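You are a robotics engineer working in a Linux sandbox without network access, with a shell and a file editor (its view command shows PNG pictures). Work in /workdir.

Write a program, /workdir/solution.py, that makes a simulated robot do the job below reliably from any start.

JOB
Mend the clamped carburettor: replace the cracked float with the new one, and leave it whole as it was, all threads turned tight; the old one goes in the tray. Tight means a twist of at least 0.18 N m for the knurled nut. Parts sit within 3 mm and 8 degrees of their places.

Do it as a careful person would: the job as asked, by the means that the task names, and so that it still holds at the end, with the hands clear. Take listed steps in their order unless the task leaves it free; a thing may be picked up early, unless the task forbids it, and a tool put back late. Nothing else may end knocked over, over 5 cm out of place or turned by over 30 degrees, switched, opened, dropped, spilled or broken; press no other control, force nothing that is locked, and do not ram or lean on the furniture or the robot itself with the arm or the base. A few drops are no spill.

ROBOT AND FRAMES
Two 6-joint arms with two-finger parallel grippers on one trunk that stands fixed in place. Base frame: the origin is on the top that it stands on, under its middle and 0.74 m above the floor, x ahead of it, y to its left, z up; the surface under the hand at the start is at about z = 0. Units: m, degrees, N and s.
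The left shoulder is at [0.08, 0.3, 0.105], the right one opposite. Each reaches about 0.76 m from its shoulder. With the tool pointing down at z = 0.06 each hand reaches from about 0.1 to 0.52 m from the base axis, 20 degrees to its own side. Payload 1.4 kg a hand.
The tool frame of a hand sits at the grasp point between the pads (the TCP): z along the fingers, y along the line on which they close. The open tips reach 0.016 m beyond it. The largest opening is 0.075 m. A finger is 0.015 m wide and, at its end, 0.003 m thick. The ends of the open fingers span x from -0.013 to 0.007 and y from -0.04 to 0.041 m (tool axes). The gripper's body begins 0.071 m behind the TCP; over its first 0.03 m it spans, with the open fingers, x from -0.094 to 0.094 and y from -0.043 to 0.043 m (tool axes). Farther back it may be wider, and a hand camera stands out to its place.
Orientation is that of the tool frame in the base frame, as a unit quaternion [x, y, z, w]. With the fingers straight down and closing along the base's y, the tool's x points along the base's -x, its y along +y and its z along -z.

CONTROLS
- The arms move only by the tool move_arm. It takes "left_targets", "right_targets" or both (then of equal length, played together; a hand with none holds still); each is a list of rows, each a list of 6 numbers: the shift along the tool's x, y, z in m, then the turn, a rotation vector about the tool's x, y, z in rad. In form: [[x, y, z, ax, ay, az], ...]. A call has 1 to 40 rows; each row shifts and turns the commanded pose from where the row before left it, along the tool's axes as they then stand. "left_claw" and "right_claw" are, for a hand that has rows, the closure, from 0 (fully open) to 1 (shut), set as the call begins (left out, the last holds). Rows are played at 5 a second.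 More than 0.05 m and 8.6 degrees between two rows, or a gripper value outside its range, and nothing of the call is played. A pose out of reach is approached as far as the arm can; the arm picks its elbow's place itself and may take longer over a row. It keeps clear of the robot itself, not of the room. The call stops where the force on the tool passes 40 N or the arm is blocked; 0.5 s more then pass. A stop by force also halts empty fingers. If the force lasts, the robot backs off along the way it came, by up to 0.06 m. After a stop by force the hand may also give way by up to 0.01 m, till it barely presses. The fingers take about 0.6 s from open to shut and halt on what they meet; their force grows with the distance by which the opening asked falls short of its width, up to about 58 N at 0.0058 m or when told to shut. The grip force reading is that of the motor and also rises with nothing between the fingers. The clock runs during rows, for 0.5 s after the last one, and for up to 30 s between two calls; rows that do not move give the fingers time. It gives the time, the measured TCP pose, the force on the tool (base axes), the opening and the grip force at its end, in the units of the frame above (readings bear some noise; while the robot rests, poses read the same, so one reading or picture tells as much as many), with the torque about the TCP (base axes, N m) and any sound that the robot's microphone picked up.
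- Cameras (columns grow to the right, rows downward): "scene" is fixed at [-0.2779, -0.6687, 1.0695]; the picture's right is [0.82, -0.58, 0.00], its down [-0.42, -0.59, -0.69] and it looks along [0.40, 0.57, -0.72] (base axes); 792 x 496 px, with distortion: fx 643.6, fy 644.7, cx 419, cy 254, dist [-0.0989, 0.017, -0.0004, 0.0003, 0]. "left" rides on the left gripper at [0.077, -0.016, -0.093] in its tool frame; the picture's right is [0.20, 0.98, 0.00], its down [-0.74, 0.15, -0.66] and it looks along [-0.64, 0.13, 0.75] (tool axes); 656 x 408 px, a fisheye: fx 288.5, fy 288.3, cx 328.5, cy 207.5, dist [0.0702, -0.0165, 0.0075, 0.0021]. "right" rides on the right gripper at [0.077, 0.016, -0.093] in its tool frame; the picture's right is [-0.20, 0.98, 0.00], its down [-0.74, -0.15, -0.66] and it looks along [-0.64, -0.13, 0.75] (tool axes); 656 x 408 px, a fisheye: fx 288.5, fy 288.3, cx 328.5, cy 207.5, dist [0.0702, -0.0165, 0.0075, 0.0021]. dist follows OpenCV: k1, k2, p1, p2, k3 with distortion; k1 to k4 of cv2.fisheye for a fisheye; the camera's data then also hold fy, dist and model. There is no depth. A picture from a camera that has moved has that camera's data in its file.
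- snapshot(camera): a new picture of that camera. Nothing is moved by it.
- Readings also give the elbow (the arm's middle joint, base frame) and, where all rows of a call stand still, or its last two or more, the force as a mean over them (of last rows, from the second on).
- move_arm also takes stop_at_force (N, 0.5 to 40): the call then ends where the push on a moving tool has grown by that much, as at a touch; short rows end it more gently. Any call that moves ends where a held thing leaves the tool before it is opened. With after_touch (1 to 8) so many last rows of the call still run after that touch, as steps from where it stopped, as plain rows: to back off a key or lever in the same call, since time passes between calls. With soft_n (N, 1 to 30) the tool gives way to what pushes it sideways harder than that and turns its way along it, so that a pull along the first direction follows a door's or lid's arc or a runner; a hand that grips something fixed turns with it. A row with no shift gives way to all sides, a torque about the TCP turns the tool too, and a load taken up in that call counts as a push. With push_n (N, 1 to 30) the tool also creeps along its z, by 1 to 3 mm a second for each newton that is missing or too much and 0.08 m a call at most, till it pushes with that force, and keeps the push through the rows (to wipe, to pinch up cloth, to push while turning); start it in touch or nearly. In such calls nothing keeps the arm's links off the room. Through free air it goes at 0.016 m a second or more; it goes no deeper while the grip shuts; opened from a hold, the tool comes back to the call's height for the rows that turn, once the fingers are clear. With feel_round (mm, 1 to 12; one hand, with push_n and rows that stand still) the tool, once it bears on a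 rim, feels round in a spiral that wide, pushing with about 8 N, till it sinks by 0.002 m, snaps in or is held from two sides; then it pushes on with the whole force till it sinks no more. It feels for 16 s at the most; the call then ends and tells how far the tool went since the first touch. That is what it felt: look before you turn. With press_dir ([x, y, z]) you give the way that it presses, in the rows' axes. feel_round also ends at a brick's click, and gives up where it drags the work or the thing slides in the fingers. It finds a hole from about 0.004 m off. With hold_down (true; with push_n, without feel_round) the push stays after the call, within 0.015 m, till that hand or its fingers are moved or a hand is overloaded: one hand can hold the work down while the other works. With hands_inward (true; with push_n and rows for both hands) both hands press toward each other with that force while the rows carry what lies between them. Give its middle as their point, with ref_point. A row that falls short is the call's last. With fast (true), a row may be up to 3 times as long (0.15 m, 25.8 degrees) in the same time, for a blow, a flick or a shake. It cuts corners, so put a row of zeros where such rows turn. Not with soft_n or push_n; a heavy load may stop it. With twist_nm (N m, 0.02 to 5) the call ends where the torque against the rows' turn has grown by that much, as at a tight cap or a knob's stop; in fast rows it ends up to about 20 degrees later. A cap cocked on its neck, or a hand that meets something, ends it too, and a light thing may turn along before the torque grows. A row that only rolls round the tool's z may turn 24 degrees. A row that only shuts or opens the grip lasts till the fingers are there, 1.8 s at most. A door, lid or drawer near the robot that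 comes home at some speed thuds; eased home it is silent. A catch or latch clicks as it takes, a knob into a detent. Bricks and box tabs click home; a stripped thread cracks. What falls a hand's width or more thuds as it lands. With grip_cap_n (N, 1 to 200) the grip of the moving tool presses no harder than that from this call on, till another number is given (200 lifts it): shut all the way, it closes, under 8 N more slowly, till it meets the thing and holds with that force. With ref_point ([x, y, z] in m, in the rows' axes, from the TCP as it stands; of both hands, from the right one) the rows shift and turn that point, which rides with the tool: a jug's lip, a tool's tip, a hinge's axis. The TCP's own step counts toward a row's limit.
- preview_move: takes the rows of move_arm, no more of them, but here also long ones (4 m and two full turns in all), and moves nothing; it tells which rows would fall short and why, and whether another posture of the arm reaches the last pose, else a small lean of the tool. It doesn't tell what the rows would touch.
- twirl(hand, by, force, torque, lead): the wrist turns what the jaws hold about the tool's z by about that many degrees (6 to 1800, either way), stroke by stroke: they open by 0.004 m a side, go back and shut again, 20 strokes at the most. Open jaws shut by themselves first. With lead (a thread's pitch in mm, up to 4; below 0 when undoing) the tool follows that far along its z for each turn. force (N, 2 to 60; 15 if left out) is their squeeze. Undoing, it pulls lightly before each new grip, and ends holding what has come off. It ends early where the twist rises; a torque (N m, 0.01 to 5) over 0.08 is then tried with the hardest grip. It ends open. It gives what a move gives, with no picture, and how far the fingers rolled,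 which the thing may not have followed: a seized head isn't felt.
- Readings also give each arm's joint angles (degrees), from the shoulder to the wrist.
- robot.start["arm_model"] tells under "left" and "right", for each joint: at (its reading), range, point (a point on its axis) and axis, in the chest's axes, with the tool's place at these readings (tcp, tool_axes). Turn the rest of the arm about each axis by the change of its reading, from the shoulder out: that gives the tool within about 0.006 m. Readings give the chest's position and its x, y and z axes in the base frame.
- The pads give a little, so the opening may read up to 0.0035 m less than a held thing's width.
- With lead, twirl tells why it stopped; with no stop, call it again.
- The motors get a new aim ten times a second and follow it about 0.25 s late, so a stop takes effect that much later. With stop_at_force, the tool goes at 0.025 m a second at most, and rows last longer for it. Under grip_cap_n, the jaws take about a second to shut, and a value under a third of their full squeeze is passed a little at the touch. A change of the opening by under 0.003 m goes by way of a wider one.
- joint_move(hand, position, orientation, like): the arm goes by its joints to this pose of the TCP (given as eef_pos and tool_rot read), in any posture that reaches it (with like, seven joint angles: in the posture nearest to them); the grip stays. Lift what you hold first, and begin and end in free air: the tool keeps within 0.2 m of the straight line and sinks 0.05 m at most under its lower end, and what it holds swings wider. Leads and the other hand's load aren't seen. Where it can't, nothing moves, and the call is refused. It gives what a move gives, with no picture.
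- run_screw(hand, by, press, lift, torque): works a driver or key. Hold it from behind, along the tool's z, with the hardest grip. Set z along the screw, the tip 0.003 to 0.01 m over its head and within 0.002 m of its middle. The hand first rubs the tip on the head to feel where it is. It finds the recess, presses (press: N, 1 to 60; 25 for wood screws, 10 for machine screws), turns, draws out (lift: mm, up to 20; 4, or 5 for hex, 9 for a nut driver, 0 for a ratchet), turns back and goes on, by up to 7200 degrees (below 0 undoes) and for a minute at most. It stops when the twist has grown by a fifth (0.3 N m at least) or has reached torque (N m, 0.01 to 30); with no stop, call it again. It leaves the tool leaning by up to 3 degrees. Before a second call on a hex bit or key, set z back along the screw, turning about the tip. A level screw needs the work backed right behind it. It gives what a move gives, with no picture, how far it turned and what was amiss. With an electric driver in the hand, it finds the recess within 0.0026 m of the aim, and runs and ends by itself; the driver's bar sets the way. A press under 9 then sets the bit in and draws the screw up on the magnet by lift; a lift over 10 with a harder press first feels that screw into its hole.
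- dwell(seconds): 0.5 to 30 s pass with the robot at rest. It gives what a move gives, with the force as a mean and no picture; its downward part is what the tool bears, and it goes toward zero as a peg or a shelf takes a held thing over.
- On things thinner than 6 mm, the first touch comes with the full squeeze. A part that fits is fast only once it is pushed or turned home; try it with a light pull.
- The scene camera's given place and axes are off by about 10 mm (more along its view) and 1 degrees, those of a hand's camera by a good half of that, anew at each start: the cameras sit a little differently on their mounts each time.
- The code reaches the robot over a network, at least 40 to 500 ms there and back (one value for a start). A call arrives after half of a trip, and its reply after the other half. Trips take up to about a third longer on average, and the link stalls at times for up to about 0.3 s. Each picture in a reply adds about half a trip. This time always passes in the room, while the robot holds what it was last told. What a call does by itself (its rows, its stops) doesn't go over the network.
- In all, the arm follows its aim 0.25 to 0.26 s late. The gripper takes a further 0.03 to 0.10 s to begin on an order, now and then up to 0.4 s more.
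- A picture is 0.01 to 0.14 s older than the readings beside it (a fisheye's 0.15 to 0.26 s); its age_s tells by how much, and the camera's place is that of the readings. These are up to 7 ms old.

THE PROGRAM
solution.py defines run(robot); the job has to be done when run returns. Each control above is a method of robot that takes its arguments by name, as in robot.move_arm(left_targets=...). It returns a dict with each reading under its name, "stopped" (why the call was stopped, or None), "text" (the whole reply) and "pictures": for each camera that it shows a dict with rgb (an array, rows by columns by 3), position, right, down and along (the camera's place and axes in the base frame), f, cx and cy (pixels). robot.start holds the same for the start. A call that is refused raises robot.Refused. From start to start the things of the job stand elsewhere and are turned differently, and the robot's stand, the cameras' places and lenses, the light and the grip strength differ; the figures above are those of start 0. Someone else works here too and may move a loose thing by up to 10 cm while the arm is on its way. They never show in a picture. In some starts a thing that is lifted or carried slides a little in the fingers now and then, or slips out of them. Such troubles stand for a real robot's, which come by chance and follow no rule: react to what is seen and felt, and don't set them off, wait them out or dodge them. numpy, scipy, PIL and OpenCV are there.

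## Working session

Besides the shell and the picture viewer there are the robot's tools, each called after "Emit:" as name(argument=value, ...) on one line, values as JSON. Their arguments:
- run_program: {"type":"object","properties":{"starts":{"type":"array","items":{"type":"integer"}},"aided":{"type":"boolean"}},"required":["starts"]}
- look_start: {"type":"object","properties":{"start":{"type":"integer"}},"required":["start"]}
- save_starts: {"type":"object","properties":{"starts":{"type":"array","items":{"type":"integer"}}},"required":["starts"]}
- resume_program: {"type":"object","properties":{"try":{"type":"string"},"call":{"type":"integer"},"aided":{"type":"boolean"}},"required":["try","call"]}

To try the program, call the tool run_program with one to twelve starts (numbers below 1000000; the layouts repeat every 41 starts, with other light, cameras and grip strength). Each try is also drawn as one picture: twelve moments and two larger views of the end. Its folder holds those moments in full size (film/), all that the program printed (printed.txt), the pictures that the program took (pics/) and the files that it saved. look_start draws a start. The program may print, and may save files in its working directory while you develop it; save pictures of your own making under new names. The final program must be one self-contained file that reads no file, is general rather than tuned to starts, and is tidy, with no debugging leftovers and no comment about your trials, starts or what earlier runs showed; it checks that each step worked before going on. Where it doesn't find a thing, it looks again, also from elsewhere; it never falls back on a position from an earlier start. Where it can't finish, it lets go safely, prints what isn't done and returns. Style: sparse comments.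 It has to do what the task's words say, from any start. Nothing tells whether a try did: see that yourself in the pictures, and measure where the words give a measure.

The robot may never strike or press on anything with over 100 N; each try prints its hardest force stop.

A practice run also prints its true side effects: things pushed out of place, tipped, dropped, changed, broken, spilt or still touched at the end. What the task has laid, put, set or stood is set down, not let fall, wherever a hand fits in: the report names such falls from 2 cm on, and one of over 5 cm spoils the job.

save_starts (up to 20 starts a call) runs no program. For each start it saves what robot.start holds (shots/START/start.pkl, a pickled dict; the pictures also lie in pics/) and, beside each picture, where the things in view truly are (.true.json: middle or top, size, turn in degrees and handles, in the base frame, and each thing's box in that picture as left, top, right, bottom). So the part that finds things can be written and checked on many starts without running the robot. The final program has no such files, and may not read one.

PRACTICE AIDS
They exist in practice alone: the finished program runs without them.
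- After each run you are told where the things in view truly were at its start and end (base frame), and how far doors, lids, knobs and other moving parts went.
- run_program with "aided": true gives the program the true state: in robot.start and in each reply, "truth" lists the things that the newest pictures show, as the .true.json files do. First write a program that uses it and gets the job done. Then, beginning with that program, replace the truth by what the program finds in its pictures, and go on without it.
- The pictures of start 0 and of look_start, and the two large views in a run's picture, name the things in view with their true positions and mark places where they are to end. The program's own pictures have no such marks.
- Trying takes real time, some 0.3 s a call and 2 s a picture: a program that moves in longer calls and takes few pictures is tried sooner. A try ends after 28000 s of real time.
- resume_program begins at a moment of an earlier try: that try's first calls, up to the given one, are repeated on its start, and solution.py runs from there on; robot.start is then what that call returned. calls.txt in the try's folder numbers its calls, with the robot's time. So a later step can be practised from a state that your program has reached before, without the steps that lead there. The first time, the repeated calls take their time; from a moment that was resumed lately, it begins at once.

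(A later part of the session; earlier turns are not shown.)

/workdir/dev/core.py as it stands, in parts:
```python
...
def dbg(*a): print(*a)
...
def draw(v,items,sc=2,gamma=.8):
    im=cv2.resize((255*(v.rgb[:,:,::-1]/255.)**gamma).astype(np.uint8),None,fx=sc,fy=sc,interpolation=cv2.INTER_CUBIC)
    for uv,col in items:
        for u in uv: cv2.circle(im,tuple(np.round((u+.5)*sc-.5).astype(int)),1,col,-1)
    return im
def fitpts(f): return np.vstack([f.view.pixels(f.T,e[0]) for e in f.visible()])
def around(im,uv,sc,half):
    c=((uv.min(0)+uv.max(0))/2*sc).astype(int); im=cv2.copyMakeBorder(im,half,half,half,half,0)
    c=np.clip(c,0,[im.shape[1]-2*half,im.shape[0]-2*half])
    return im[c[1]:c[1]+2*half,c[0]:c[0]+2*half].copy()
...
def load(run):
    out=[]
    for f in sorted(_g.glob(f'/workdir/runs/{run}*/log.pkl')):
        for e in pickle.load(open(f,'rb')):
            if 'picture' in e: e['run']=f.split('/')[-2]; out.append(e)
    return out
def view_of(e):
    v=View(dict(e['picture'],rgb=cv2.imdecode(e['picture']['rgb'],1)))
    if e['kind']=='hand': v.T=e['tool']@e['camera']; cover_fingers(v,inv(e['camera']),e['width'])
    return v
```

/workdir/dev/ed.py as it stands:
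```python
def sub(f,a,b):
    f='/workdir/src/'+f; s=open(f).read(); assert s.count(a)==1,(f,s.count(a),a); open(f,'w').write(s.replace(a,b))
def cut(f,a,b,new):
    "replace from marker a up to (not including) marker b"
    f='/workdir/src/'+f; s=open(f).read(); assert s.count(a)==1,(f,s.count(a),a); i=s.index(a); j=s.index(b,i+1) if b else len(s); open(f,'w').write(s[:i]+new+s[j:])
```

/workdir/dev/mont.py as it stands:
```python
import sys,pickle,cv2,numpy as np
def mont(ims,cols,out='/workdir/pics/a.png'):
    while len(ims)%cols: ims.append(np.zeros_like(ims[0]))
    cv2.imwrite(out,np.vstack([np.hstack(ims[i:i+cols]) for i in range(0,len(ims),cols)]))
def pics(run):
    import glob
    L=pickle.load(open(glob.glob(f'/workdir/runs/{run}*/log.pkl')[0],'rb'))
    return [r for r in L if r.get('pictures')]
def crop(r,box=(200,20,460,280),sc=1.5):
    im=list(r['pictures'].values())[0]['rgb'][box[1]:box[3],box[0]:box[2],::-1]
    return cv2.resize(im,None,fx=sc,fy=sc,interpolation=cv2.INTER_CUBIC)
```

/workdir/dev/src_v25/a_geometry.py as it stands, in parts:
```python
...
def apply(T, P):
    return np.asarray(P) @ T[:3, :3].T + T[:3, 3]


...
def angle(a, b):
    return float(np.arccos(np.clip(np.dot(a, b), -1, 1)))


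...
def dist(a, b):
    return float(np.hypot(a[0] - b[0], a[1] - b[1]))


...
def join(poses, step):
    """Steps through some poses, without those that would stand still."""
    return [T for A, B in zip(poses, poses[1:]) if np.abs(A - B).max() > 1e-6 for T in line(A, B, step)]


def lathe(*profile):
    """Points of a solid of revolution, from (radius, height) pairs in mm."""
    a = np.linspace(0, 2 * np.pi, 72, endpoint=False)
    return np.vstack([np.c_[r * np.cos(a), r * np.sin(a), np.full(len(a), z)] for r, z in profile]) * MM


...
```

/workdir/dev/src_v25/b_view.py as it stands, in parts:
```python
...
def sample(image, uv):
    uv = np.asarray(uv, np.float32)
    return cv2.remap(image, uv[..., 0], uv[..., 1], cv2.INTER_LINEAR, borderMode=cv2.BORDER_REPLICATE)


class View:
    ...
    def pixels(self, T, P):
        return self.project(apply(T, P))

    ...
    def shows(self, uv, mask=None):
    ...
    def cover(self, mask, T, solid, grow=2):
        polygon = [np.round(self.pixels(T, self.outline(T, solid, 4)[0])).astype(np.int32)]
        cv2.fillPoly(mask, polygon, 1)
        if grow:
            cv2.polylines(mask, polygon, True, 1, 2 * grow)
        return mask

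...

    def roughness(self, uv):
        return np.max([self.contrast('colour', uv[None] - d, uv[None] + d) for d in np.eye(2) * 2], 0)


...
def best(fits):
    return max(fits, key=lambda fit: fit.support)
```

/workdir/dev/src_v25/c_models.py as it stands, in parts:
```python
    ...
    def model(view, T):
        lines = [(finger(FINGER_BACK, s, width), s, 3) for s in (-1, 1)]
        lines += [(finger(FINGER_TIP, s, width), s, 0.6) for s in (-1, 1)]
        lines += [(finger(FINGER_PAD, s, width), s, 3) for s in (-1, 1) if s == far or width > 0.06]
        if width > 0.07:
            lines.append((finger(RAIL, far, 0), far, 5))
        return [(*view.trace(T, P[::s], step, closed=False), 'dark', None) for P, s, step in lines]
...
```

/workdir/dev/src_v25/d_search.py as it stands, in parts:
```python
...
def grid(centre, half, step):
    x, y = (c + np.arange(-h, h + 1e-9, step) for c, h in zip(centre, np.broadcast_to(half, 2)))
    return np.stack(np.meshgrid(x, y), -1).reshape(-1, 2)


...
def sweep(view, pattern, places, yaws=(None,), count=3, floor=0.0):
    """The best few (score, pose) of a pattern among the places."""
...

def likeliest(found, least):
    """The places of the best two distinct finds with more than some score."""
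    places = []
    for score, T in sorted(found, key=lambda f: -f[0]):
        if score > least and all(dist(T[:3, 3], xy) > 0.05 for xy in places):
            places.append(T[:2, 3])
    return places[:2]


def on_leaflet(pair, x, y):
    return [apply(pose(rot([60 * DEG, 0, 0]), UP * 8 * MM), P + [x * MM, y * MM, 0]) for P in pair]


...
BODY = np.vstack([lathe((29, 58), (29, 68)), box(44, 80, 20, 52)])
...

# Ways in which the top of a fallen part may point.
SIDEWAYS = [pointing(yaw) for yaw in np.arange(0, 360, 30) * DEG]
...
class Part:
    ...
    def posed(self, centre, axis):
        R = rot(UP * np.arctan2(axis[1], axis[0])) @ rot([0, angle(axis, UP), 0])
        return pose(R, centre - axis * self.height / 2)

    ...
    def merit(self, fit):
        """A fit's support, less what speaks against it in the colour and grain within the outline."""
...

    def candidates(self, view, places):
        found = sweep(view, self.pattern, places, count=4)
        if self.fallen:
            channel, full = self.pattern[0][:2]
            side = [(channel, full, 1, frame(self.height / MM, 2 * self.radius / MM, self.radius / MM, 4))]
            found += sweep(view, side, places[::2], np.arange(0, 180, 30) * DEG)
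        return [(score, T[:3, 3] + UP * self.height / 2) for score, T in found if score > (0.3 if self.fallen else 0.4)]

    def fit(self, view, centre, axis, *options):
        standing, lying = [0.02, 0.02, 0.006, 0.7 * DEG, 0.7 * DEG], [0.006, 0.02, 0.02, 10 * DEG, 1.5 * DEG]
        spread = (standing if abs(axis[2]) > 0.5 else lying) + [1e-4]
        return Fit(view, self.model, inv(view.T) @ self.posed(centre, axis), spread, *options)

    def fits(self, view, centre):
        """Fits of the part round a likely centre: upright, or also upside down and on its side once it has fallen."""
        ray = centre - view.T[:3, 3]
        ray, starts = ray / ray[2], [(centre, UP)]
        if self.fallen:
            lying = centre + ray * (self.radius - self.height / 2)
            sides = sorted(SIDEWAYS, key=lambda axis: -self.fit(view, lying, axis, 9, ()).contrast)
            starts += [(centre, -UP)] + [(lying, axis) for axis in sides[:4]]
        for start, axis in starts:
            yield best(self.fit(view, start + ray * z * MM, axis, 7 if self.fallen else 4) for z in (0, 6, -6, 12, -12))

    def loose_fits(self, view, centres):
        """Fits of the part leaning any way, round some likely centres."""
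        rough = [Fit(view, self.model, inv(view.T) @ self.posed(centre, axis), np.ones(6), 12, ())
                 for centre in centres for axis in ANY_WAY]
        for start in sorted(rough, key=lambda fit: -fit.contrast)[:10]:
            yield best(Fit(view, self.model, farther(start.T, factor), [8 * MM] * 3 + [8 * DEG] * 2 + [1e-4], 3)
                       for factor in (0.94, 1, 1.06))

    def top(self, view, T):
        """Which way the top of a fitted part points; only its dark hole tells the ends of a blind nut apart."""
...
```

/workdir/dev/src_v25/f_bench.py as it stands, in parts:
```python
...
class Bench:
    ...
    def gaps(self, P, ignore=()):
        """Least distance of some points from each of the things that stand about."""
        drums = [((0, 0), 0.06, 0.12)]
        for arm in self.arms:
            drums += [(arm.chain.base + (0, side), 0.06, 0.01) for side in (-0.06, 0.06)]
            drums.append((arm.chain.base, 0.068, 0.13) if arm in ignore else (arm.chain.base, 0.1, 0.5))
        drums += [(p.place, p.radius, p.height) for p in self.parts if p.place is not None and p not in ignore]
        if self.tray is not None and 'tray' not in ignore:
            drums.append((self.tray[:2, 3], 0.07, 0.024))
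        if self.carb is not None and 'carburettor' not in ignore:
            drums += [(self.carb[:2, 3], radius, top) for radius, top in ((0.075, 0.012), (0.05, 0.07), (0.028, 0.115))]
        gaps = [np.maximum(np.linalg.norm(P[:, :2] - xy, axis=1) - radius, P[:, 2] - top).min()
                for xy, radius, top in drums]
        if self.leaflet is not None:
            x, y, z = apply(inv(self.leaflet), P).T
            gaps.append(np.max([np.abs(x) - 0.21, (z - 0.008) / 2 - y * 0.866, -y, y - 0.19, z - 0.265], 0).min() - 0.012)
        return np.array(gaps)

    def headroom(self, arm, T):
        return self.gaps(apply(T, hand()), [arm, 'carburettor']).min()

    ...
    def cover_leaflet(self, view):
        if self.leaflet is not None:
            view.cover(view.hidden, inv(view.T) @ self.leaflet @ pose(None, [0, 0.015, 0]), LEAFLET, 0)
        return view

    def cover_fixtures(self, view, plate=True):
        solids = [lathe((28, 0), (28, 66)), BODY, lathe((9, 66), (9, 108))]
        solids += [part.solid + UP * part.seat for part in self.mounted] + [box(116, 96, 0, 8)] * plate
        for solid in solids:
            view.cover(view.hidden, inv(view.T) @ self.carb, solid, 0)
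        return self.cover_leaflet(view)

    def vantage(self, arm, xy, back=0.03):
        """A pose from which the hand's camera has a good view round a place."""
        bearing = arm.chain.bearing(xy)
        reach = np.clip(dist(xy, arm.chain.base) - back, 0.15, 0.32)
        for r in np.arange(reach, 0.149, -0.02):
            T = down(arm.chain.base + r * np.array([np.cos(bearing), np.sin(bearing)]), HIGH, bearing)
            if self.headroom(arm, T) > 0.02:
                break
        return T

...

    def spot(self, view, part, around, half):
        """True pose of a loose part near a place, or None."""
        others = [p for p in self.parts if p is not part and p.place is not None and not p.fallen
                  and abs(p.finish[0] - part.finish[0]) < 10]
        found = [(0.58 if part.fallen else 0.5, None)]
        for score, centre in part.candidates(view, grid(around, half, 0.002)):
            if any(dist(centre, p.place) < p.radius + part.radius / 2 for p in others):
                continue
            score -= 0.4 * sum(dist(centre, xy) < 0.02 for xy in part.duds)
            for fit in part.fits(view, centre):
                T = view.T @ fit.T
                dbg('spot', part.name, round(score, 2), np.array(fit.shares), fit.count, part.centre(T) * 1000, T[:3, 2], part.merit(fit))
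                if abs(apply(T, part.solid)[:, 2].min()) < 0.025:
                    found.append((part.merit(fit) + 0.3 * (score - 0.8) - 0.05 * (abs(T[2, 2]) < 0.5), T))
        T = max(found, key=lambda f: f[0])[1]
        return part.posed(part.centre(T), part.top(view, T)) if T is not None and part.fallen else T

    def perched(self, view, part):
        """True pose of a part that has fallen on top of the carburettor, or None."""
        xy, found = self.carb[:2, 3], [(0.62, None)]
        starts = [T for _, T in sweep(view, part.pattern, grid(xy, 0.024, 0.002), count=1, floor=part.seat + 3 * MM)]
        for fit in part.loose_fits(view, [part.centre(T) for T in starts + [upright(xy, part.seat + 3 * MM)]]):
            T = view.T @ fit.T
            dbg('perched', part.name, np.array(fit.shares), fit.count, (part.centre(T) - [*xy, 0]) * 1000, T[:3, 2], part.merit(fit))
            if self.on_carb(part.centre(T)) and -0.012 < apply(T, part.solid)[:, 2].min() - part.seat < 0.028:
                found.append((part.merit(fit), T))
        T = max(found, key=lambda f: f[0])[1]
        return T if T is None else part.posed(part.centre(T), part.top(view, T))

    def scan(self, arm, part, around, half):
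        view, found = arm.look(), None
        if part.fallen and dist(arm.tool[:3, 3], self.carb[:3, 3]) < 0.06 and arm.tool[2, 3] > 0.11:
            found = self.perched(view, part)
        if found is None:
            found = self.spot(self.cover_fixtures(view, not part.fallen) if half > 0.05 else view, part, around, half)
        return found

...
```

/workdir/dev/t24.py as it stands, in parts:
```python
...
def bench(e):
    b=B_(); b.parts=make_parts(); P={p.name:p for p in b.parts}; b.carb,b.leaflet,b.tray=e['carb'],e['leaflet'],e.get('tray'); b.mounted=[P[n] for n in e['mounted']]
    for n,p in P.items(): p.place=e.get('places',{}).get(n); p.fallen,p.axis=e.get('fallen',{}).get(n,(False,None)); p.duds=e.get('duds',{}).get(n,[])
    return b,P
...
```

```bash
cd /workdir/dev; python - <<'E'
from ed import *
sub('b_view.py','''    def roughness(self, uv):''','''    def agreement(self, uv, normal):
        """How well the picture's edges, of whatever contrast, run across these normals; from -1 to 1."""
        if 'slant' not in self.channels:
            smooth = cv2.GaussianBlur(self.rgb, (0, 0), 0.8)
            g = cv2.Sobel(smooth, -1, 1, 0) + 1j * cv2.Sobel(smooth, -1, 0, 1)
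            slant = (g * g).sum(2) / ((np.abs(g) ** 2).sum(2) + 40 ** 2)
            self.channels['slant'] = cv2.GaussianBlur(np.dstack([slant.real, slant.imag]).astype(np.float32), (0, 0), 1.2)
        x, y = normal.T
        return (sample(self.channels['slant'], uv) * np.c_[x * x - y * y, 2 * x * y]).sum(-1)

    def roughness(self, uv):''')
E
cat > t28.py <<'E'
from core import *
import core,sys,time
from t24 import bench
S=pickle.load(open('/tmp/fallen.pkl','rb'))
def hunt(part,view,places,count=5):
    found=[]; steps=np.arange(-8,8.1)/8; 
    window=np.stack(np.meshgrid(steps,steps),-1).reshape(-1,1,2)
    tints=cv2.blur(np.dstack([view.channels['gold'],view.channels['scarlet']]),(5,5))
    for xy in places:
        for axis in [UP,-UP]+SIDEWAYS:
            centre=np.r_[xy,part.height/2 if abs(axis[2])>.5 else part.radius]
            T=inv(view.T)@part.posed(centre,axis)
            P,normal=(np.vstack(a) for a in list(zip(*part.model(view,T)))[:2])
            P,normal=P[::2],normal[::2]
            middle=view.pixels(inv(view.T),centre)
            shifts=view.pixels(inv(view.T),centre+np.dstack([window*.014,0*window[...,:1]]))-middle
            uv=view.pixels(T,P)+shifts
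            seen=view.shows(uv)
            score=(view.agreement(uv,normal)*seen).sum(1)/np.maximum(seen.sum(1),.8*len(P))
            inner=(uv[:,::4]*2+middle+shifts)/3
            off=np.abs(np.median(sample(tints,inner),1)-part.finish[:2])
            i=(score-np.maximum(off-[10,20],0).sum(1)/100).argmax()
            found.append((score[i]-np.maximum(off[i]-[10,20],0).sum()/100,centre+np.r_[window[i,0]*.014,0],axis,score[i]))
    out=[]
    for f in sorted(found,key=lambda f:-f[0]):
        if len(out)<count and all(dist(f[1],o[1])>.025 for o in out): out.append(f)
    return out
if __name__=='__main__':
  seen=set()
  for e in S:
    t=e['t']; c=np.array(t['centre']); key=(e['run'],e['target'],tuple((c*200).round()),tuple((e['tool'][:3,3]*50).round()))
    if key in seen or c[2]>.05 or np.abs(c[:2]-e['tool'][:2,3]).max()>.17: continue
    seen.add(key); b,P=bench(e); part=P[e['target']]; v=view_of(e)
    vis=v.shows(v.pixels(inv(v.T),c+lathe((part.radius*1000,0)))).mean()
    if vis<.5: continue
    t0=time.time(); places=grid(e['tool'][:2,3],.168,.028); places=places[v.shows(v.pixels(inv(v.T),np.c_[places,0*places[:,0]]))|True]
    H=hunt(part,v,places)
    print(e['run'],e['n'],part.name,'T',t['tilt'],'vis %.2f'%vis,' '.join('%s%.2f(%.2f)%s'%('*' if dist(h[1],c)<.025 else ' ',h[0],h[3],'UsD'[int(round(1-h[2][2]))]) for h in H),'%.0fs'%(time.time()-t0),flush=True)
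E
timeout 560 python t28.py
```

```text
022_start61 97 nut T 0 vis 1.00  0.74(0.74)s *0.62(0.62)s  0.47(0.47)s  0.42(0.42)s  0.38(0.38)s 3s
022_start61 103 nut T 0 vis 1.00  0.54(0.56)s  0.47(0.47)s  0.42(0.43)s  0.41(0.41)s  0.39(0.43)s 3s
022_start61 105 nut T 0 vis 1.00  0.32(0.32)s  0.28(0.28)s  0.17(0.22)s  0.13(0.13)s  0.06(0.06)s 3s
022_start61 137 nut T 0 vis 1.00  0.48(0.48)s *0.46(0.46)s  0.42(0.42)s  0.40(0.40)s  0.38(0.38)s 3s
022_start61 139 nut T 0 vis 0.69  0.80(0.80)s  0.45(0.45)s  0.43(0.43)s  0.42(0.42)s  0.41(0.47)s 4s
022_start61 141 nut T 0 vis 1.00 *0.57(0.57)U  0.49(0.49)U  0.41(0.41)s  0.39(0.39)U  0.31(0.31)s 5s
022_start61 143 nut T 0 vis 1.00  0.51(0.51)s *0.46(0.46)s  0.44(0.44)s  0.43(0.43)s  0.39(0.43)s 3s
022_start61 158 cup T 0 vis 1.00 *0.72(0.72)D  0.33(0.47)s  0.33(0.33)s  0.31(0.31)s  0.25(0.26)s 7s
022_start61 160 cup T 0 vis 1.00 *0.73(0.73)U  0.34(0.34)D  0.29(0.29)U  0.29(0.29)s  0.28(0.28)D 10s
022_start61 181 new float T 180 vis 1.00 *0.71(0.71)D  0.41(0.41)s  0.33(0.33)s  0.21(0.21)s  0.07(0.10)s 6s
022_start61 183 new float T 180 vis 1.00 *0.65(0.65)D  0.42(0.42)s  0.27(0.27)s  0.27(0.27)s  0.22(0.22)s 8s
022_start61 193 new float T 180 vis 1.00 *0.81(0.81)U  0.44(0.44)s  0.42(0.42)s  0.36(0.36)U  0.24(0.24)s 6s
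022_start61 195 new float T 180 vis 1.00 *0.76(0.76)D  0.17(0.27)U  0.03(0.60)s  -0.03(0.10)s  -0.07(0.47)s 5s
022_start61 197 new float T 180 vis 1.00 *0.63(0.63)U  -0.01(0.19)U  -0.03(0.50)D  -0.15(0.05)s  -0.16(0.13)s 7s
022_start61 204 nut T 0 vis 1.00  0.74(0.74)U *0.58(0.58)s  0.43(0.43)s  0.43(0.43)s  0.40(0.40)s 3s
022_start61 204 cup T 0 vis 1.00 *0.62(0.62)U  0.33(0.33)s  0.28(0.28)s  0.27(0.28)s  0.27(0.27)s 7s
022_start61 204 new float T 180 vis 1.00 *0.76(0.76)D  0.45(0.45)s  0.43(0.44)s  0.35(0.35)D  0.30(0.30)s 5s
022_start61 206 cup T 0 vis 1.00 *0.63(0.63)D  0.36(0.36)s  0.35(0.35)s  0.31(0.31)s  0.30(0.30)s 10s
022_start61 208 nut T 0 vis 1.00  0.58(0.61)s *0.56(0.56)U  0.48(0.48)U  0.48(0.48)s  0.40(0.40)s 4s
022_start61 208 cup T 0 vis 1.00 *0.66(0.66)U  0.42(0.42)s  0.35(0.35)U  0.32(0.32)s  0.29(0.29)s 10s
022_start61 208 new float T 180 vis 1.00 *0.66(0.66)U  0.44(0.44)s  0.25(0.25)s  0.24(0.24)s  0.22(0.22)U 7s
023_start41 69 nut T 0 vis 1.00 *0.77(0.77)U  0.75(0.75)s  0.43(0.43)s  0.38(0.38)s  0.37(0.37)s 3s
023_start41 71 nut T 0 vis 0.82 *0.54(0.54)s  0.39(0.39)s  0.39(0.39)s  0.35(0.38)s  0.33(0.33)s 5s
023_start41 94 cup T 0 vis 1.00 *0.64(0.64)U  0.33(0.33)s  0.31(0.31)s  0.29(0.29)s  0.29(0.29)D 7s
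023_start41 98 cup T 0 vis 1.00 *0.64(0.64)U  0.42(0.42)s  0.42(0.42)s  0.32(0.32)s  0.32(0.32)s 7s
023_start41 100 cup T 0 vis 1.00 *0.70(0.70)D  0.34(0.34)s  0.34(0.34)s  0.34(0.35)s  0.32(0.32)s 7s
023_start41 104 cup T 0 vis 1.00 *0.64(0.64)D  0.32(0.32)s  0.31(0.31)s  0.29(0.29)s  0.29(0.29)D 7s
023_start41 106 cup T 0 vis 1.00 *0.75(0.75)D *0.39(0.39)U  0.29(0.31)s  0.27(0.28)s  0.27(0.27)s 7s
023_start41 118 cup T 0 vis 0.89 *0.84(0.84)U  0.52(0.52)s  0.46(0.46)s  0.42(0.42)s  0.39(0.39)s 7s
023_start41 120 cup T 0 vis 1.00 *0.74(0.74)D  0.45(0.50)D  0.38(0.38)s  0.30(0.30)s  0.28(0.28)s 7s
023_start42 100 new float T 0 vis 1.00 *0.79(0.79)U  0.56(0.56)s  0.54(0.54)s  0.33(0.33)s  0.30(0.30)s 5s
023_start42 102 new float T 0 vis 0.96 *0.55(0.55)U  0.38(0.38)s  0.22(0.22)s  0.20(0.20)s  0.19(0.19)U 8s
023_start42 129 cup T 0 vis 1.00 *0.68(0.68)U  0.42(0.42)s  0.37(0.37)s  0.37(0.37)s  0.35(0.35)s 7s
023_start42 131 cup T 0 vis 0.97 *0.59(0.59)U  0.29(0.29)s  0.27(0.27)s  0.26(0.26)s  0.23(0.23)s 10s
023_start42 162 nut T 0 vis 1.00 *0.73(0.73)U  0.51(0.51)s  0.48(0.48)s  0.46(0.46)s  0.41(0.41)s 4s
023_start42 164 nut T 0 vis 0.92 *0.58(0.58)U  0.47(0.47)s  0.37(0.39)U  0.35(0.38)s  0.33(0.36)s 6s
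023_start44 60 nut T 180 vis 1.00 *0.80(0.80)U  0.35(0.35)U  0.32(0.54)s  0.32(0.32)s  0.28(0.28)s 3s
023_start44 62 nut T 180 vis 0.90 *0.49(0.49)U  0.35(0.35)U  0.27(0.27)s  0.17(0.21)U  0.16(0.16)s 5s
023_start44 64 nut T 180 vis 0.93 *0.72(0.72)U  0.36(0.36)s  0.33(0.33)s  0.32(0.32)s  0.28(0.28)U 4s
023_start44 77 nut T 90 vis 1.00 *0.46(0.46)s  0.34(0.34)s  0.19(0.19)s  -0.04(0.21)s  -0.05(0.19)s 4s
023_start44 79 nut T 90 vis 0.93 *0.40(0.40)s  0.31(0.31)s  0.18(0.18)s  -0.07(0.14)s  -0.08(0.17)s 5s
023_start44 93 nut T 0 vis 1.00 *0.72(0.72)U  0.45(0.45)s  0.19(0.21)s  0.03(0.36)s  -0.04(0.18)s 3s
023_start44 95 nut T 0 vis 0.90 *0.48(0.48)U  0.33(0.33)D  -0.05(0.07)s *-0.06(0.15)s  -0.06(0.16)s 5s
023_start44 97 nut T 0 vis 0.93 *0.61(0.61)s  -0.06(0.15)s  -0.07(0.22)D  -0.07(0.12)U  -0.11(0.23)s 4s
023_start44 106 nut T 0 vis 1.00 *0.71(0.71)U  0.35(0.35)s  0.13(0.13)s  0.03(0.24)U  0.01(0.22)s 3s
023_start44 108 nut T 0 vis 0.92 *0.46(0.46)s  0.29(0.29)D  0.02(0.32)U *-0.06(0.14)s  -0.06(0.16)s 5s
023_start46 63 nut T 180 vis 1.00 *0.82(0.82)s  0.60(0.60)s  0.39(0.39)s  0.34(0.34)s  0.34(0.34)s 3s
023_start46 65 nut T 180 vis 1.00 *0.62(0.62)D  0.47(0.52)s  0.30(0.30)s  0.28(0.28)s  0.28(0.30)s 5s
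023_start46 77 nut T 180 vis 1.00 *0.79(0.79)U  0.04(0.29)s  -0.08(0.24)s  -0.10(0.20)s  -0.11(0.19)D 3s
023_start46 79 nut T 180 vis 1.00 *0.85(0.85)U  -0.04(0.21)s  -0.09(0.22)U  -0.14(0.19)s  -0.14(0.11)s 4s
023_start46 122 nut T 180 vis 0.50 *0.61(0.61)U  -0.01(0.29)s  -0.04(0.23)s  -0.04(0.30)s  -0.05(0.27)s 3s
023_start46 132 nut T 180 vis 0.93 *0.71(0.71)D  0.16(0.26)s  0.00(0.21)s  -0.01(0.38)s  -0.07(0.30)s 4s
023_start46 145 nut T 90 vis 1.00 *0.55(0.55)s  -0.05(0.28)s  -0.09(0.23)s  -0.10(0.29)s  -0.10(0.24)s 3s
023_start46 147 nut T 90 vis 0.86 *0.53(0.53)s  0.02(0.29)s  -0.04(0.28)s  -0.08(0.25)s  -0.13(0.28)s 4s
023_start46 159 nut T 90 vis 1.00 *0.49(0.49)s  -0.06(0.26)s  -0.06(0.24)s  -0.07(0.26)s  -0.08(0.19)s 3s
023_start46 161 nut T 90 vis 1.00 *0.48(0.48)s  -0.11(0.14)s  -0.13(0.16)s  -0.14(0.16)s  -0.19(0.25)s 4s
023_start46 173 nut T 0 vis 1.00 *0.78(0.78)U  -0.05(0.27)s  -0.08(0.23)s  -0.08(0.24)s  -0.13(0.18)D 3s
023_start46 175 nut T 0 vis 1.00 *0.64(0.64)U  -0.00(0.30)s  -0.05(0.27)s  -0.06(0.27)s  -0.08(0.21)s 4s
023_start46 182 nut T 0 vis 1.00 *0.77(0.77)U  -0.04(0.28)s  -0.08(0.24)s  -0.09(0.22)s  -0.11(0.20)s 3s
023_start46 184 nut T 0 vis 1.00 *0.57(0.57)U  0.00(0.32)s  -0.01(0.33)s  -0.08(0.20)s  -0.09(0.23)s 5s
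023_start46 191 nut T 0 vis 1.00 *0.78(0.78)U  -0.05(0.28)s  -0.10(0.19)s  -0.10(0.23)s  -0.11(0.20)s 3s
023_start46 193 nut T 0 vis 1.00 *0.57(0.57)s  0.02(0.34)s  -0.04(0.27)s  -0.09(0.23)s  -0.10(0.18)s 5s
023_start46 218 nut T 0 vis 1.00 *0.79(0.79)U  -0.03(0.29)s  -0.05(0.29)s  -0.05(0.26)s  -0.07(0.22)s 3s
023_start46 220 nut T 0 vis 1.00 *0.58(0.58)U  -0.00(0.34)s  -0.06(0.25)s  -0.06(0.25)s  -0.07(0.25)s 5s
023_start46 227 nut T 0 vis 1.00 *0.77(0.77)U  -0.00(0.33)U  -0.07(0.27)s  -0.09(0.20)s  -0.11(0.20)s 3s
023_start46 236 nut T 0 vis 1.00 *0.76(0.76)U  -0.05(0.26)s  -0.06(0.26)s  -0.09(0.23)s  -0.10(0.19)s 4s
023_start46 238 nut T 0 vis 1.00 *0.65(0.65)U  -0.03(0.31)s  -0.06(0.27)s  -0.08(0.22)s  -0.08(0.23)U 5s
024_start50 85 cracked float T 0 vis 0.81 *0.66(0.66)D  0.37(0.37)s  0.31(0.31)s  0.30(0.30)s  0.29(0.29)s 5s
024_start50 87 cracked float T 0 vis 1.00 *0.54(0.54)D  0.29(0.29)s  0.28(0.34)s  0.27(0.27)D  0.27(0.27)s 7s
024_start50 159 nut T 180 vis 1.00 *0.83(0.84)U  0.44(0.44)s  0.41(0.41)s  0.38(0.38)s  0.37(0.43)s 3s
024_start50 161 nut T 180 vis 1.00 *0.74(0.74)U  0.40(0.40)s  0.34(0.34)s  0.29(0.29)s  0.29(0.30)s 4s
024_start50 173 nut T 180 vis 1.00 *0.79(0.79)s  0.43(0.43)s  0.43(0.49)s  0.43(0.43)s  0.41(0.41)s 3s
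024_start50 175 nut T 180 vis 1.00 *0.57(0.57)D  0.10(0.10)s  0.02(0.03)s  -0.07(0.10)s  -0.09(0.22)U 6s
024_start50 187 nut T 90 vis 0.94 *0.63(0.63)s  0.46(0.46)s  0.45(0.52)s  0.44(0.49)s  0.40(0.40)s 3s
024_start50 189 nut T 90 vis 1.00 *0.56(0.56)s  0.33(0.47)s  0.24(0.30)s  0.19(0.41)U  0.18(0.18)D 5s
024_start50 201 nut T 180 vis 1.00 *0.76(0.76)s  0.50(0.50)s  0.46(0.55)s  0.46(0.46)s  0.42(0.42)s 3s
024_start50 203 nut T 180 vis 1.00 *0.60(0.60)D *0.14(0.14)s  0.05(0.08)s  -0.01(0.31)U  -0.04(0.09)s 6s
024_start50 215 nut T 90 vis 1.00 *0.59(0.59)s  0.48(0.48)s  0.47(0.47)s  0.41(0.41)s  0.37(0.37)s 4s
024_start50 217 nut T 90 vis 1.00 *0.50(0.50)s  0.30(0.36)D  0.27(0.27)D  0.20(0.20)U  0.15(0.15)s 6s
024_start50 229 nut T 0 vis 1.00 *0.74(0.74)s  0.45(0.45)s  0.44(0.47)s  0.39(0.39)s  0.38(0.38)s 3s
024_start50 231 nut T 0 vis 1.00 *0.64(0.64)U  0.33(0.33)s  0.24(0.24)s  0.00(0.00)s  0.00(0.00)U 4s
025_start35 67 cup T 164 vis 0.88  0.62(0.62)s  0.42(0.52)D  0.31(0.31)s *0.31(0.36)s  0.28(0.30)s 7s
025_start35 71 cup T 164 vis 0.89 *0.64(0.64)s  0.45(0.54)D *0.37(0.41)s  0.31(0.31)s  0.30(0.33)s 6s
025_start35 75 cup T 164 vis 1.00  0.53(0.56)s *0.52(0.52)s  0.45(0.45)s *0.41(0.48)s  0.39(0.39)s 6s
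025_start35 77 cup T 164 vis 1.00 *0.61(0.61)D  0.42(0.52)D  0.33(0.33)s  0.30(0.31)s  0.27(0.27)s 7s
025_start35 91 cup T 164 vis 0.88 *0.76(0.76)D  0.37(0.42)s  0.33(0.33)s  0.32(0.32)s  0.30(0.30)s 7s
025_start35 98 cup T 164 vis 0.62  0.58(0.58)s *0.54(0.54)D  0.33(0.33)s  0.33(0.33)s  0.33(0.33)s 7s
025_start43 122 cup T 180 vis 1.00 *0.69(0.69)D  0.58(0.58)s  0.40(0.40)s  0.38(0.38)s  0.37(0.37)s 7s
025_start43 126 cup T 180 vis 1.00 *0.72(0.72)D  0.45(0.45)s  0.36(0.36)s  0.34(0.34)s  0.33(0.33)s 7s
025_start43 128 cup T 180 vis 1.00 *0.64(0.64)D  0.62(0.62)s  0.42(0.42)s *0.40(0.40)s  0.40(0.40)s 8s
025_start43 130 cup T 180 vis 1.00 *0.65(0.65)D  0.35(0.35)s  0.34(0.36)D  0.34(0.34)s *0.34(0.34)U 7s
025_start43 132 cup T 180 vis 1.00 *0.64(0.64)D  0.59(0.59)s  0.42(0.42)s *0.39(0.39)s  0.38(0.38)s 7s
025_start43 146 cup T 180 vis 1.00 *0.78(0.78)D  0.61(0.61)s  0.44(0.44)s  0.39(0.39)s  0.38(0.38)s 7s
025_start53 112 cup T 180 vis 1.00 *0.66(0.66)D  0.41(0.42)s  0.37(0.37)s  0.34(0.34)s  0.32(0.32)s 7s
025_start53 116 cup T 180 vis 1.00 *0.65(0.65)D  0.52(0.56)s  0.45(0.45)s  0.35(0.35)s  0.32(0.32)s 7s
025_start53 118 cup T 180 vis 1.00 *0.66(0.66)D  0.60(0.61)s  0.38(0.38)s  0.36(0.36)s  0.32(0.32)s 7s
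025_start53 120 cup T 180 vis 1.00 *0.68(0.68)D  0.55(0.56)s  0.43(0.43)s  0.35(0.35)s  0.33(0.33)s 7s
025_start53 122 cup T 180 vis 1.00 *0.69(0.69)D  0.66(0.67)s  0.43(0.43)s  0.39(0.39)s  0.39(0.40)s 7s
025_start53 126 cup T 180 vis 1.00 *0.74(0.74)D  0.60(0.61)U  0.44(0.45)s  0.37(0.37)s  0.36(0.39)D 7s
025_start53 128 cup T 180 vis 1.00 *0.68(0.68)D  0.59(0.61)s  0.40(0.40)s  0.34(0.34)s  0.33(0.34)s 7s
025_start53 130 cup T 180 vis 1.00 *0.65(0.65)D  0.52(0.54)s  0.41(0.41)s  0.36(0.36)s  0.35(0.35)s 7s
025_start53 142 cup T 180 vis 1.00 *0.76(0.76)D  0.44(0.45)s  0.39(0.40)s  0.37(0.38)s  0.36(0.37)s 7s
025_start53 144 cup T 180 vis 1.00 *0.66(0.66)D  0.63(0.65)s  0.43(0.44)s  0.41(0.42)s  0.37(0.37)s 7s
```

```bash
cd /workdir/dev; python - <<'E'
from ed import *
cut('d_search.py','    def candidates(self, view, places):','    def fit(self, view, centre, axis','''    def candidates(self, view, places):
        return [(score, self.centre(T)) for score, T in sweep(view, self.pattern, places, count=4) if score > 0.4]

    def strays(self, view, places):
        """Likely (score, centre) of the fallen part, from how its edges and colour show round some places."""
        tints = cv2.blur(np.dstack([view.channels['gold'], view.channels['scarlet']]), (5, 5))
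        window = np.pad(grid((0, 0), STRIDE / 2, STRIDE / 16), ((0, 0), (0, 1)))[:, None]
        world, found = inv(view.T), []
        for xy in places:
            for axis in [UP, -UP] + SIDEWAYS:
                centre = np.r_[xy, self.height / 2 if axis[2] ** 2 > 0.5 else self.radius]
                T = world @ self.posed(centre, axis)
                P, normal = (np.vstack(a)[::2] for a in list(zip(*self.model(view, T)))[:2])
                middles = view.pixels(world, centre + window)
                spokes = view.pixels(T, P) - view.pixels(world, centre)
                seen = view.shows(middles + spokes)
                score = (view.agreement(middles + spokes, normal) * seen).sum(1) / np.maximum(seen.sum(1), 0.8 * len(P))
                tint = np.abs(np.median(sample(tints, middles + spokes[::4] * 0.67), 1) - self.finish[:2])
                score -= np.maximum(tint - [10, 20], 0).sum(1) / 100
                found.append((score.max(), centre + window[score.argmax(), 0]))
        return distinct(found, 0.35, 0.025)[:4]

''')
cut('d_search.py','def likeliest(found, least):','def on_leaflet','''def distinct(found, least, apart):
    """Of some (score, place), those with more than some score that have no better one close by."""
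    kept = []
    for score, place in sorted(found, key=lambda f: -f[0]):
        if score > least and all(dist(place, other) > apart for _, other in kept):
            kept.append((score, place))
    return kept


def likeliest(found, least):
    """The places of the best two among some (score, pose)."""
    return [xy for _, xy in distinct([(score, T[:2, 3]) for score, T in found], least, 0.05)[:2]]


''')
sub('d_search.py','''# Ways in which''','''STRIDE = 0.028
# Ways in which''')
cut('d_search.py','    def fits(self, view, centre):','    def loose_fits','''    def fits(self, view, centre):
        """Fits of the part round a likely centre: upright, or also upside down and on its side once it has fallen."""
        ray = centre - view.T[:3, 3]
        ray /= ray[2]
        standing, lying = (centre + ray * (z - centre[2]) for z in (self.height / 2, self.radius))
        starts = [(standing, UP)]
        if self.fallen:
            sides = sorted(SIDEWAYS, key=lambda axis: -self.fit(view, lying, axis, 9, ()).contrast)
            starts += [(standing, -UP)] + [(lying, axis) for axis in sides[:4]]
        for start, axis in starts:
            yield best(self.fit(view, start + ray * z * MM, axis, 7 if self.fallen else 4) for z in (0, 6, -6, 12, -12))

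''')
cut('f_bench.py','    def spot(self, view','    def perched','''    def spot(self, view, part, around, half):
        """True pose of a loose part near a place, or None."""
        others = [p for p in self.parts if p is not part and p.place is not None and not p.fallen
                  and abs(p.finish[0] - part.finish[0]) < 10]
        places = grid(around, half, STRIDE if part.fallen else 0.002)
        if part.fallen:
            candidates = part.strays(view, places[self.off_leaflet(np.pad(places, ((0, 0), (0, 1)))) > -0.02])
        else:
            candidates = part.candidates(view, places)
        found = [(0.58 if part.fallen else 0.5, None)]
        for score, centre in candidates:
            if any(dist(centre, p.place) < p.radius + part.radius / 2 for p in others):
                continue
            score -= 0.4 * sum(dist(centre, xy) < 0.02 for xy in part.duds)
            fits = [(fit, 0.0) for fit in part.fits(view, centre)]
            if part.fallen:
                fits += [(fit, 0.1) for fit in part.loose_fits(view, [centre])]
            for fit, doubt in fits:
                T = view.T @ fit.T
                dbg('spot', part.name, round(score, 2), doubt, np.array(fit.shares), fit.count, part.centre(T) * 1000, T[:3, 2], part.merit(fit))
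                if abs(apply(T, part.solid)[:, 2].min()) < 0.025:
                    found.append((part.merit(fit) + 0.3 * (score - (0.6 if part.fallen else 0.8)) - doubt - 0.05 * (abs(T[2, 2]) < 0.5), T))
        T = max(found, key=lambda f: f[0])[1]
        return part.posed(part.centre(T), part.top(view, T)) if T is not None and part.fallen else T

''')
cut('f_bench.py','''        if self.leaflet is not None:
            x, y, z =''','    def headroom','''        return np.array(gaps + [self.off_leaflet(P).min() - 0.012])

    def off_leaflet(self, P):
        """How far each of some points lies outside the leaflet."""
        if self.leaflet is None:
            return np.ones(len(P))
        x, y, z = apply(inv(self.leaflet), P).T
        return np.max([np.abs(x) - 0.21, (z - 0.008) / 2 - y * 0.866, -y, y - 0.19, z - 0.265], 0)

''')
cut('f_bench.py','    def cover_fixtures','    def vantage','''    def cover_carb(self, view):
        solids = [lathe((28, 0), (28, 66)), BODY, lathe((9, 66), (9, 108))]
        for solid in solids + [part.solid + UP * part.seat for part in self.mounted]:
            view.cover(view.hidden, inv(view.T) @ self.carb, solid, 0)
        return view

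    def cover_fixtures(self, view):
        view.cover(view.hidden, inv(view.T) @ self.carb, box(116, 96, 0, 8), 0)
        return self.cover_leaflet(self.cover_carb(view))

''')
sub('f_bench.py','''            found = self.spot(self.cover_fixtures(view, not part.fallen) if half > 0.05 else view, part, around, half)''',
'''            if half > 0.05:
                (self.cover_carb if part.fallen else self.cover_fixtures)(view)
            found = self.spot(view, part, around, half)''')
E
cat > t29.py <<'E'
from core import *
import core,sys,time
from t24 import bench
from multiprocessing import Pool
S=pickle.load(open('/tmp/fallen.pkl','rb'))
def job(e):
    cv2.setNumThreads(1)
    t=e['t']; c=np.array(t['centre']); b,P=bench(e); part=P[e['target']]; part.fallen=True; part.duds=[]; v=view_of(e)
    vis=v.shows(v.pixels(inv(v.T),c+lathe((part.radius*1000,0)))).mean()
    log=[]; core.dbg=lambda *a: log.append(a)
    class A: tool=e['tool']; look=lambda:v
    close=e['tool'][2,3]<.11 and dist(c,e['tool'][:3,3])<.06
    t0=time.time(); T=b.scan(A,part,c[:2]+[.004,-.003] if close else e['tool'][:2,3],.03 if close else .18)
    rows=[a for a in log if a[0]=='spot']
    def m(f): 
        x=[a[-1] for a in rows if f(a)]; return max(x) if x else 0
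    true=lambda a: dist(a[6]/1000,c)<.03
    return dict(run=e['run'],n=e['n'],part=part.name,tilt=t['tilt'],vis=vis,close=close,inside=np.abs(c[:2]-e['tool'][:2,3]).max()<.19,T=T,err=T is not None and dist(part.centre(T),c),got=T is not None and angle(T[:3,2],UP)/DEG,
        stable=m(lambda a:true(a) and a[3]==0),loose=m(lambda a:true(a) and a[3]>0),false=m(lambda a:not true(a)),time=time.time()-t0,rows=rows,c=c)
def show(r):
    d=abs(r['got']-r['tilt']); d=min(d,abs(180-r['got']-r['tilt'])) if 'float' in r['part'] else d
    verdict=('miss' if r['inside'] and r['vis']>.6 else 'none') if r['T'] is None else 'FALSE' if r['err']>.035 else 'pose' if d>15 else 'ok'
    return verdict,'%s %s:%d %s T%d got %d vis %.2f %s stable %.2f loose %.2f false %.2f %.0fs'%(verdict,r['run'],r['n'],r['part'],r['tilt'],r['got'],r['vis'],'close' if r['close'] else '',r['stable'],r['loose'],r['false'],r['time'])
if __name__=='__main__':
    seen=set(); E=[]
    for e in S:
        c=np.array(e['t']['centre']); key=(e['run'],e['target'],tuple((c*200).round()),tuple((e['tool'][:3,3]*30).round()))
        if key in seen or c[2]>.05 or (len(sys.argv)>1 and not any(a in '%s:%d:'%(e['run'],e['n']) for a in sys.argv[1:])): continue
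        seen.add(key); E.append(e)
    print(len(E),flush=True)
    R=Pool(2).map(job,E,1); pickle.dump(R,open('/tmp/R.pkl','wb'))
    import collections; print(collections.Counter(show(r)[0] for r in R))
    for r in R:
        if show(r)[0] not in('ok','none'): print(show(r)[1])
E
export OMP_NUM_THREADS=1 OPENBLAS_NUM_THREADS=1; python t29.py
```

```text
208
Still running in the background as job /tmp/bash_jobs.1000/b2b383672f01 (pid 5177).
```

```bash
cat /tmp/bash_jobs.1000/b2b383672f01/stdout /tmp/bash_jobs.1000/b2b383672f01/stderr
```

```text
208
Counter({'ok': 90, 'none': 74, 'pose': 30, 'miss': 8, 'FALSE': 6})
miss 022_start61:103 nut T0 got 0 vis 1.00  stable 0.29 loose 0.37 false 0.71 7s
miss 022_start61:105 nut T0 got 0 vis 1.00  stable 0.00 loose 0.00 false 0.39 4s
miss 022_start61:137 nut T0 got 0 vis 1.00  stable 0.48 loose 0.43 false 0.53 7s
miss 022_start61:139 nut T0 got 0 vis 0.69  stable 0.00 loose 0.00 false 0.55 7s
miss 022_start61:141 nut T0 got 0 vis 1.00  stable 0.00 loose 0.00 false 0.00 5s
FALSE 022_start61:158 nut T0 got 89 vis 0.00  stable 0.00 loose 0.00 false 0.67 4s
FALSE 022_start61:181 nut T0 got 90 vis 0.00  stable 0.00 loose 0.00 false 0.72 5s
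pose 022_start61:193 new float T180 got 17 vis 1.00  stable 0.63 loose 0.86 false 0.60 8s
pose 023_start41:69 nut T0 got 20 vis 1.00  stable 0.66 loose 1.00 false 0.77 6s
pose 023_start41:71 nut T0 got 89 vis 0.82 close stable 0.72 loose 0.75 false 0.00 1s
miss 023_start42:102 new float T0 got 0 vis 0.96 close stable 0.42 loose 0.47 false 0.00 1s
pose 023_start42:162 nut T0 got 19 vis 1.00  stable 0.83 loose 1.00 false 0.74 6s
pose 023_start44:79 nut T90 got 0 vis 0.93 close stable 0.69 loose 0.70 false 0.00 1s
pose 023_start44:93 nut T0 got 16 vis 1.00  stable 0.73 loose 1.00 false 0.55 5s
pose 023_start44:106 nut T0 got 27 vis 1.00  stable 0.74 loose 1.00 false 0.29 5s
pose 023_start46:63 nut T180 got 158 vis 1.00  stable 0.67 loose 0.96 false 0.78 5s
pose 023_start46:77 nut T180 got 160 vis 1.00  stable 0.87 loose 1.00 false 0.00 4s
pose 023_start46:173 nut T0 got 23 vis 1.00  stable 0.64 loose 1.00 false 0.00 3s
pose 023_start46:191 nut T0 got 27 vis 1.00  stable 0.74 loose 1.00 false 0.00 4s
pose 024_start50:159 nut T180 got 157 vis 1.00  stable 0.76 loose 0.91 false 0.53 7s
pose 024_start50:189 nut T90 got 0 vis 1.00 close stable 0.67 loose 0.71 false 0.00 1s
pose 025_start35:67 cup T164 got 92 vis 0.88  stable 0.66 loose 0.64 false 0.52 10s
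pose 025_start35:71 cup T164 got 92 vis 0.89  stable 0.69 loose 0.69 false 0.50 9s
miss 025_start35:77 cup T164 got 0 vis 1.00  stable 0.55 loose 0.66 false 0.42 11s
pose 025_start35:91 cup T164 got 21 vis 0.88  stable 0.64 loose 0.78 false 0.50 11s
pose 025_start43:122 cup T180 got 0 vis 1.00  stable 0.60 loose 0.68 false 0.00 8s
pose 025_start43:126 cup T180 got 0 vis 1.00  stable 0.63 loose 0.61 false 0.51 9s
pose 025_start43:146 cup T180 got 22 vis 1.00  stable 0.66 loose 0.79 false 0.44 8s
miss 025_start43:148 cup T180 got 0 vis 0.71  stable 0.00 loose 0.00 false 0.52 11s
FALSE 025_start53:116 cup T180 got 89 vis 1.00  stable 0.58 loose 0.63 false 0.78 10s
pose 025_start53:122 cup T180 got 23 vis 1.00  stable 0.69 loose 0.82 false 0.21 7s
pose 025_start53:126 cup T180 got 0 vis 1.00  stable 0.63 loose 0.70 false 0.54 7s
FALSE 025_start53:128 cup T180 got 89 vis 1.00  stable 0.54 loose 0.59 false 0.73 9s
pose 025_start53:142 cup T180 got 21 vis 1.00  stable 0.68 loose 0.89 false 0.21 7s
pose 025_start53:144 cup T180 got 22 vis 1.00  stable 0.66 loose 0.80 false 0.21 7s
pose 025_start53:148 cup T180 got 0 vis 1.00  stable 0.71 loose 0.74 false 0.53 7s
pose 025_start53:174 cup T180 got 20 vis 1.00  stable 0.63 loose 0.85 false 0.00 6s
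pose 025_start53:182 cup T180 got 25 vis 1.00  stable 0.72 loose 0.83 false 0.18 7s
pose 025_start53:186 cup T180 got 0 vis 1.00  stable 0.62 loose 0.77 false 0.59 7s
pose 025_start53:214 cup T180 got 0 vis 1.00  stable 0.72 loose 0.74 false 0.55 9s
pose 025_start59:136 nut T180 got 156 vis 1.00  stable 0.74 loose 1.00 false 0.69 6s
pose 025_start59:206 nut T0 got 22 vis 1.00  stable 0.84 loose 1.00 false 0.00 4s
FALSE 025_start62:104 nut T90 got 89 vis 0.00  stable 0.00 loose 0.00 false 0.78 5s
FALSE 025_start62:106 nut T90 got 89 vis 0.00  stable 0.00 loose 0.00 false 0.71 7s
```

```bash
cd /workdir/dev; cat > t30.py <<'E'
from core import *
import core,sys
from t24 import bench
S=pickle.load(open('/tmp/fallen.pkl','rb'))
core.dbg=lambda *a:0
ims=[]
for a in sys.argv[1:]:
    run,n=a.split(':'); e=[e for e in S if e['run']==run and e['n']==int(n)][0]
    b,P=bench(e); part=P[e['target']]; part.fallen=True; v=view_of(e); c=np.array(e['t']['centre']); t=e['t']['tilt']
    H=part.strays(v,grid(c[:2],.028,.028)); 
    fits=list(part.fits(v,H[0][1]))
    f=fits[0] if t<45 else fits[1] if t>135 else best(fits[2:])
    uv=fitpts(f); print(a,part.name,t,f.support,np.array(f.shares),part.centre(v.T@f.T)*1000,c*1000)
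    sc=int(np.clip(250/np.ptp(uv,axis=0).max(),2,8))
    ims.append(np.vstack([around(draw(v,[],sc),uv,sc,160),around(draw(v,[(uv,(0,0,255))],sc),uv,sc,160)]))
rows=[np.hstack((ims[i:i+5]+[ims[0]*0]*5)[:5]) for i in range(0,len(ims),5)]
cv2.imwrite('/tmp/m.png',np.vstack(rows))
E
python t30.py 025_start53:116 025_start53:142 025_start43:122 025_start35:91 025_start57:78 023_start41:69 023_start46:173 023_start41:71 023_start44:79 023_start42:102
```

```text
025_start53:116 cup 180 0.6157635467980296 [0.45 0.77] [295.81 310.42   7.33] [303. 313.  17.]
025_start53:142 cup 180 0.5952380952380952 [0.51 0.67] [297.29 309.18  15.56] [303. 313.  17.]
025_start43:122 cup 180 0.5418502202643172 [0.34 0.72] [297.37 234.01  12.31] [303. 227.  17.]
025_start35:91 cup 164 0.5099601593625498 [0.27 0.71] [160.56 104.38  11.67] [153. 102.  23.]
025_start57:78 cup 90 0.7016949152542373 [0.69 0.71] [252.88 294.14  19.24] [259. 292.  25.]
023_start41:69 nut 0 0.6595744680851063 [0.66] [244.45 147.25  -8.56] [243. 152.   8.]
023_start46:173 nut 0 0.6382978723404256 [0.64] [ 190.22 -444.42   -1.1 ] [ 198. -441.    8.]
023_start41:71 nut 0 0.5932203389830508 [0.59] [241.74 147.39  12.04] [243. 152.   8.]
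023_start44:79 nut 90 0.7058823529411765 [0.71] [165.27 438.08   6.3 ] [164. 440.  13.]
023_start42:102 new float 0 0.864406779661017 [0.94 0.71] [167.32 246.69   8.5 ] [163. 241.  11.]
```

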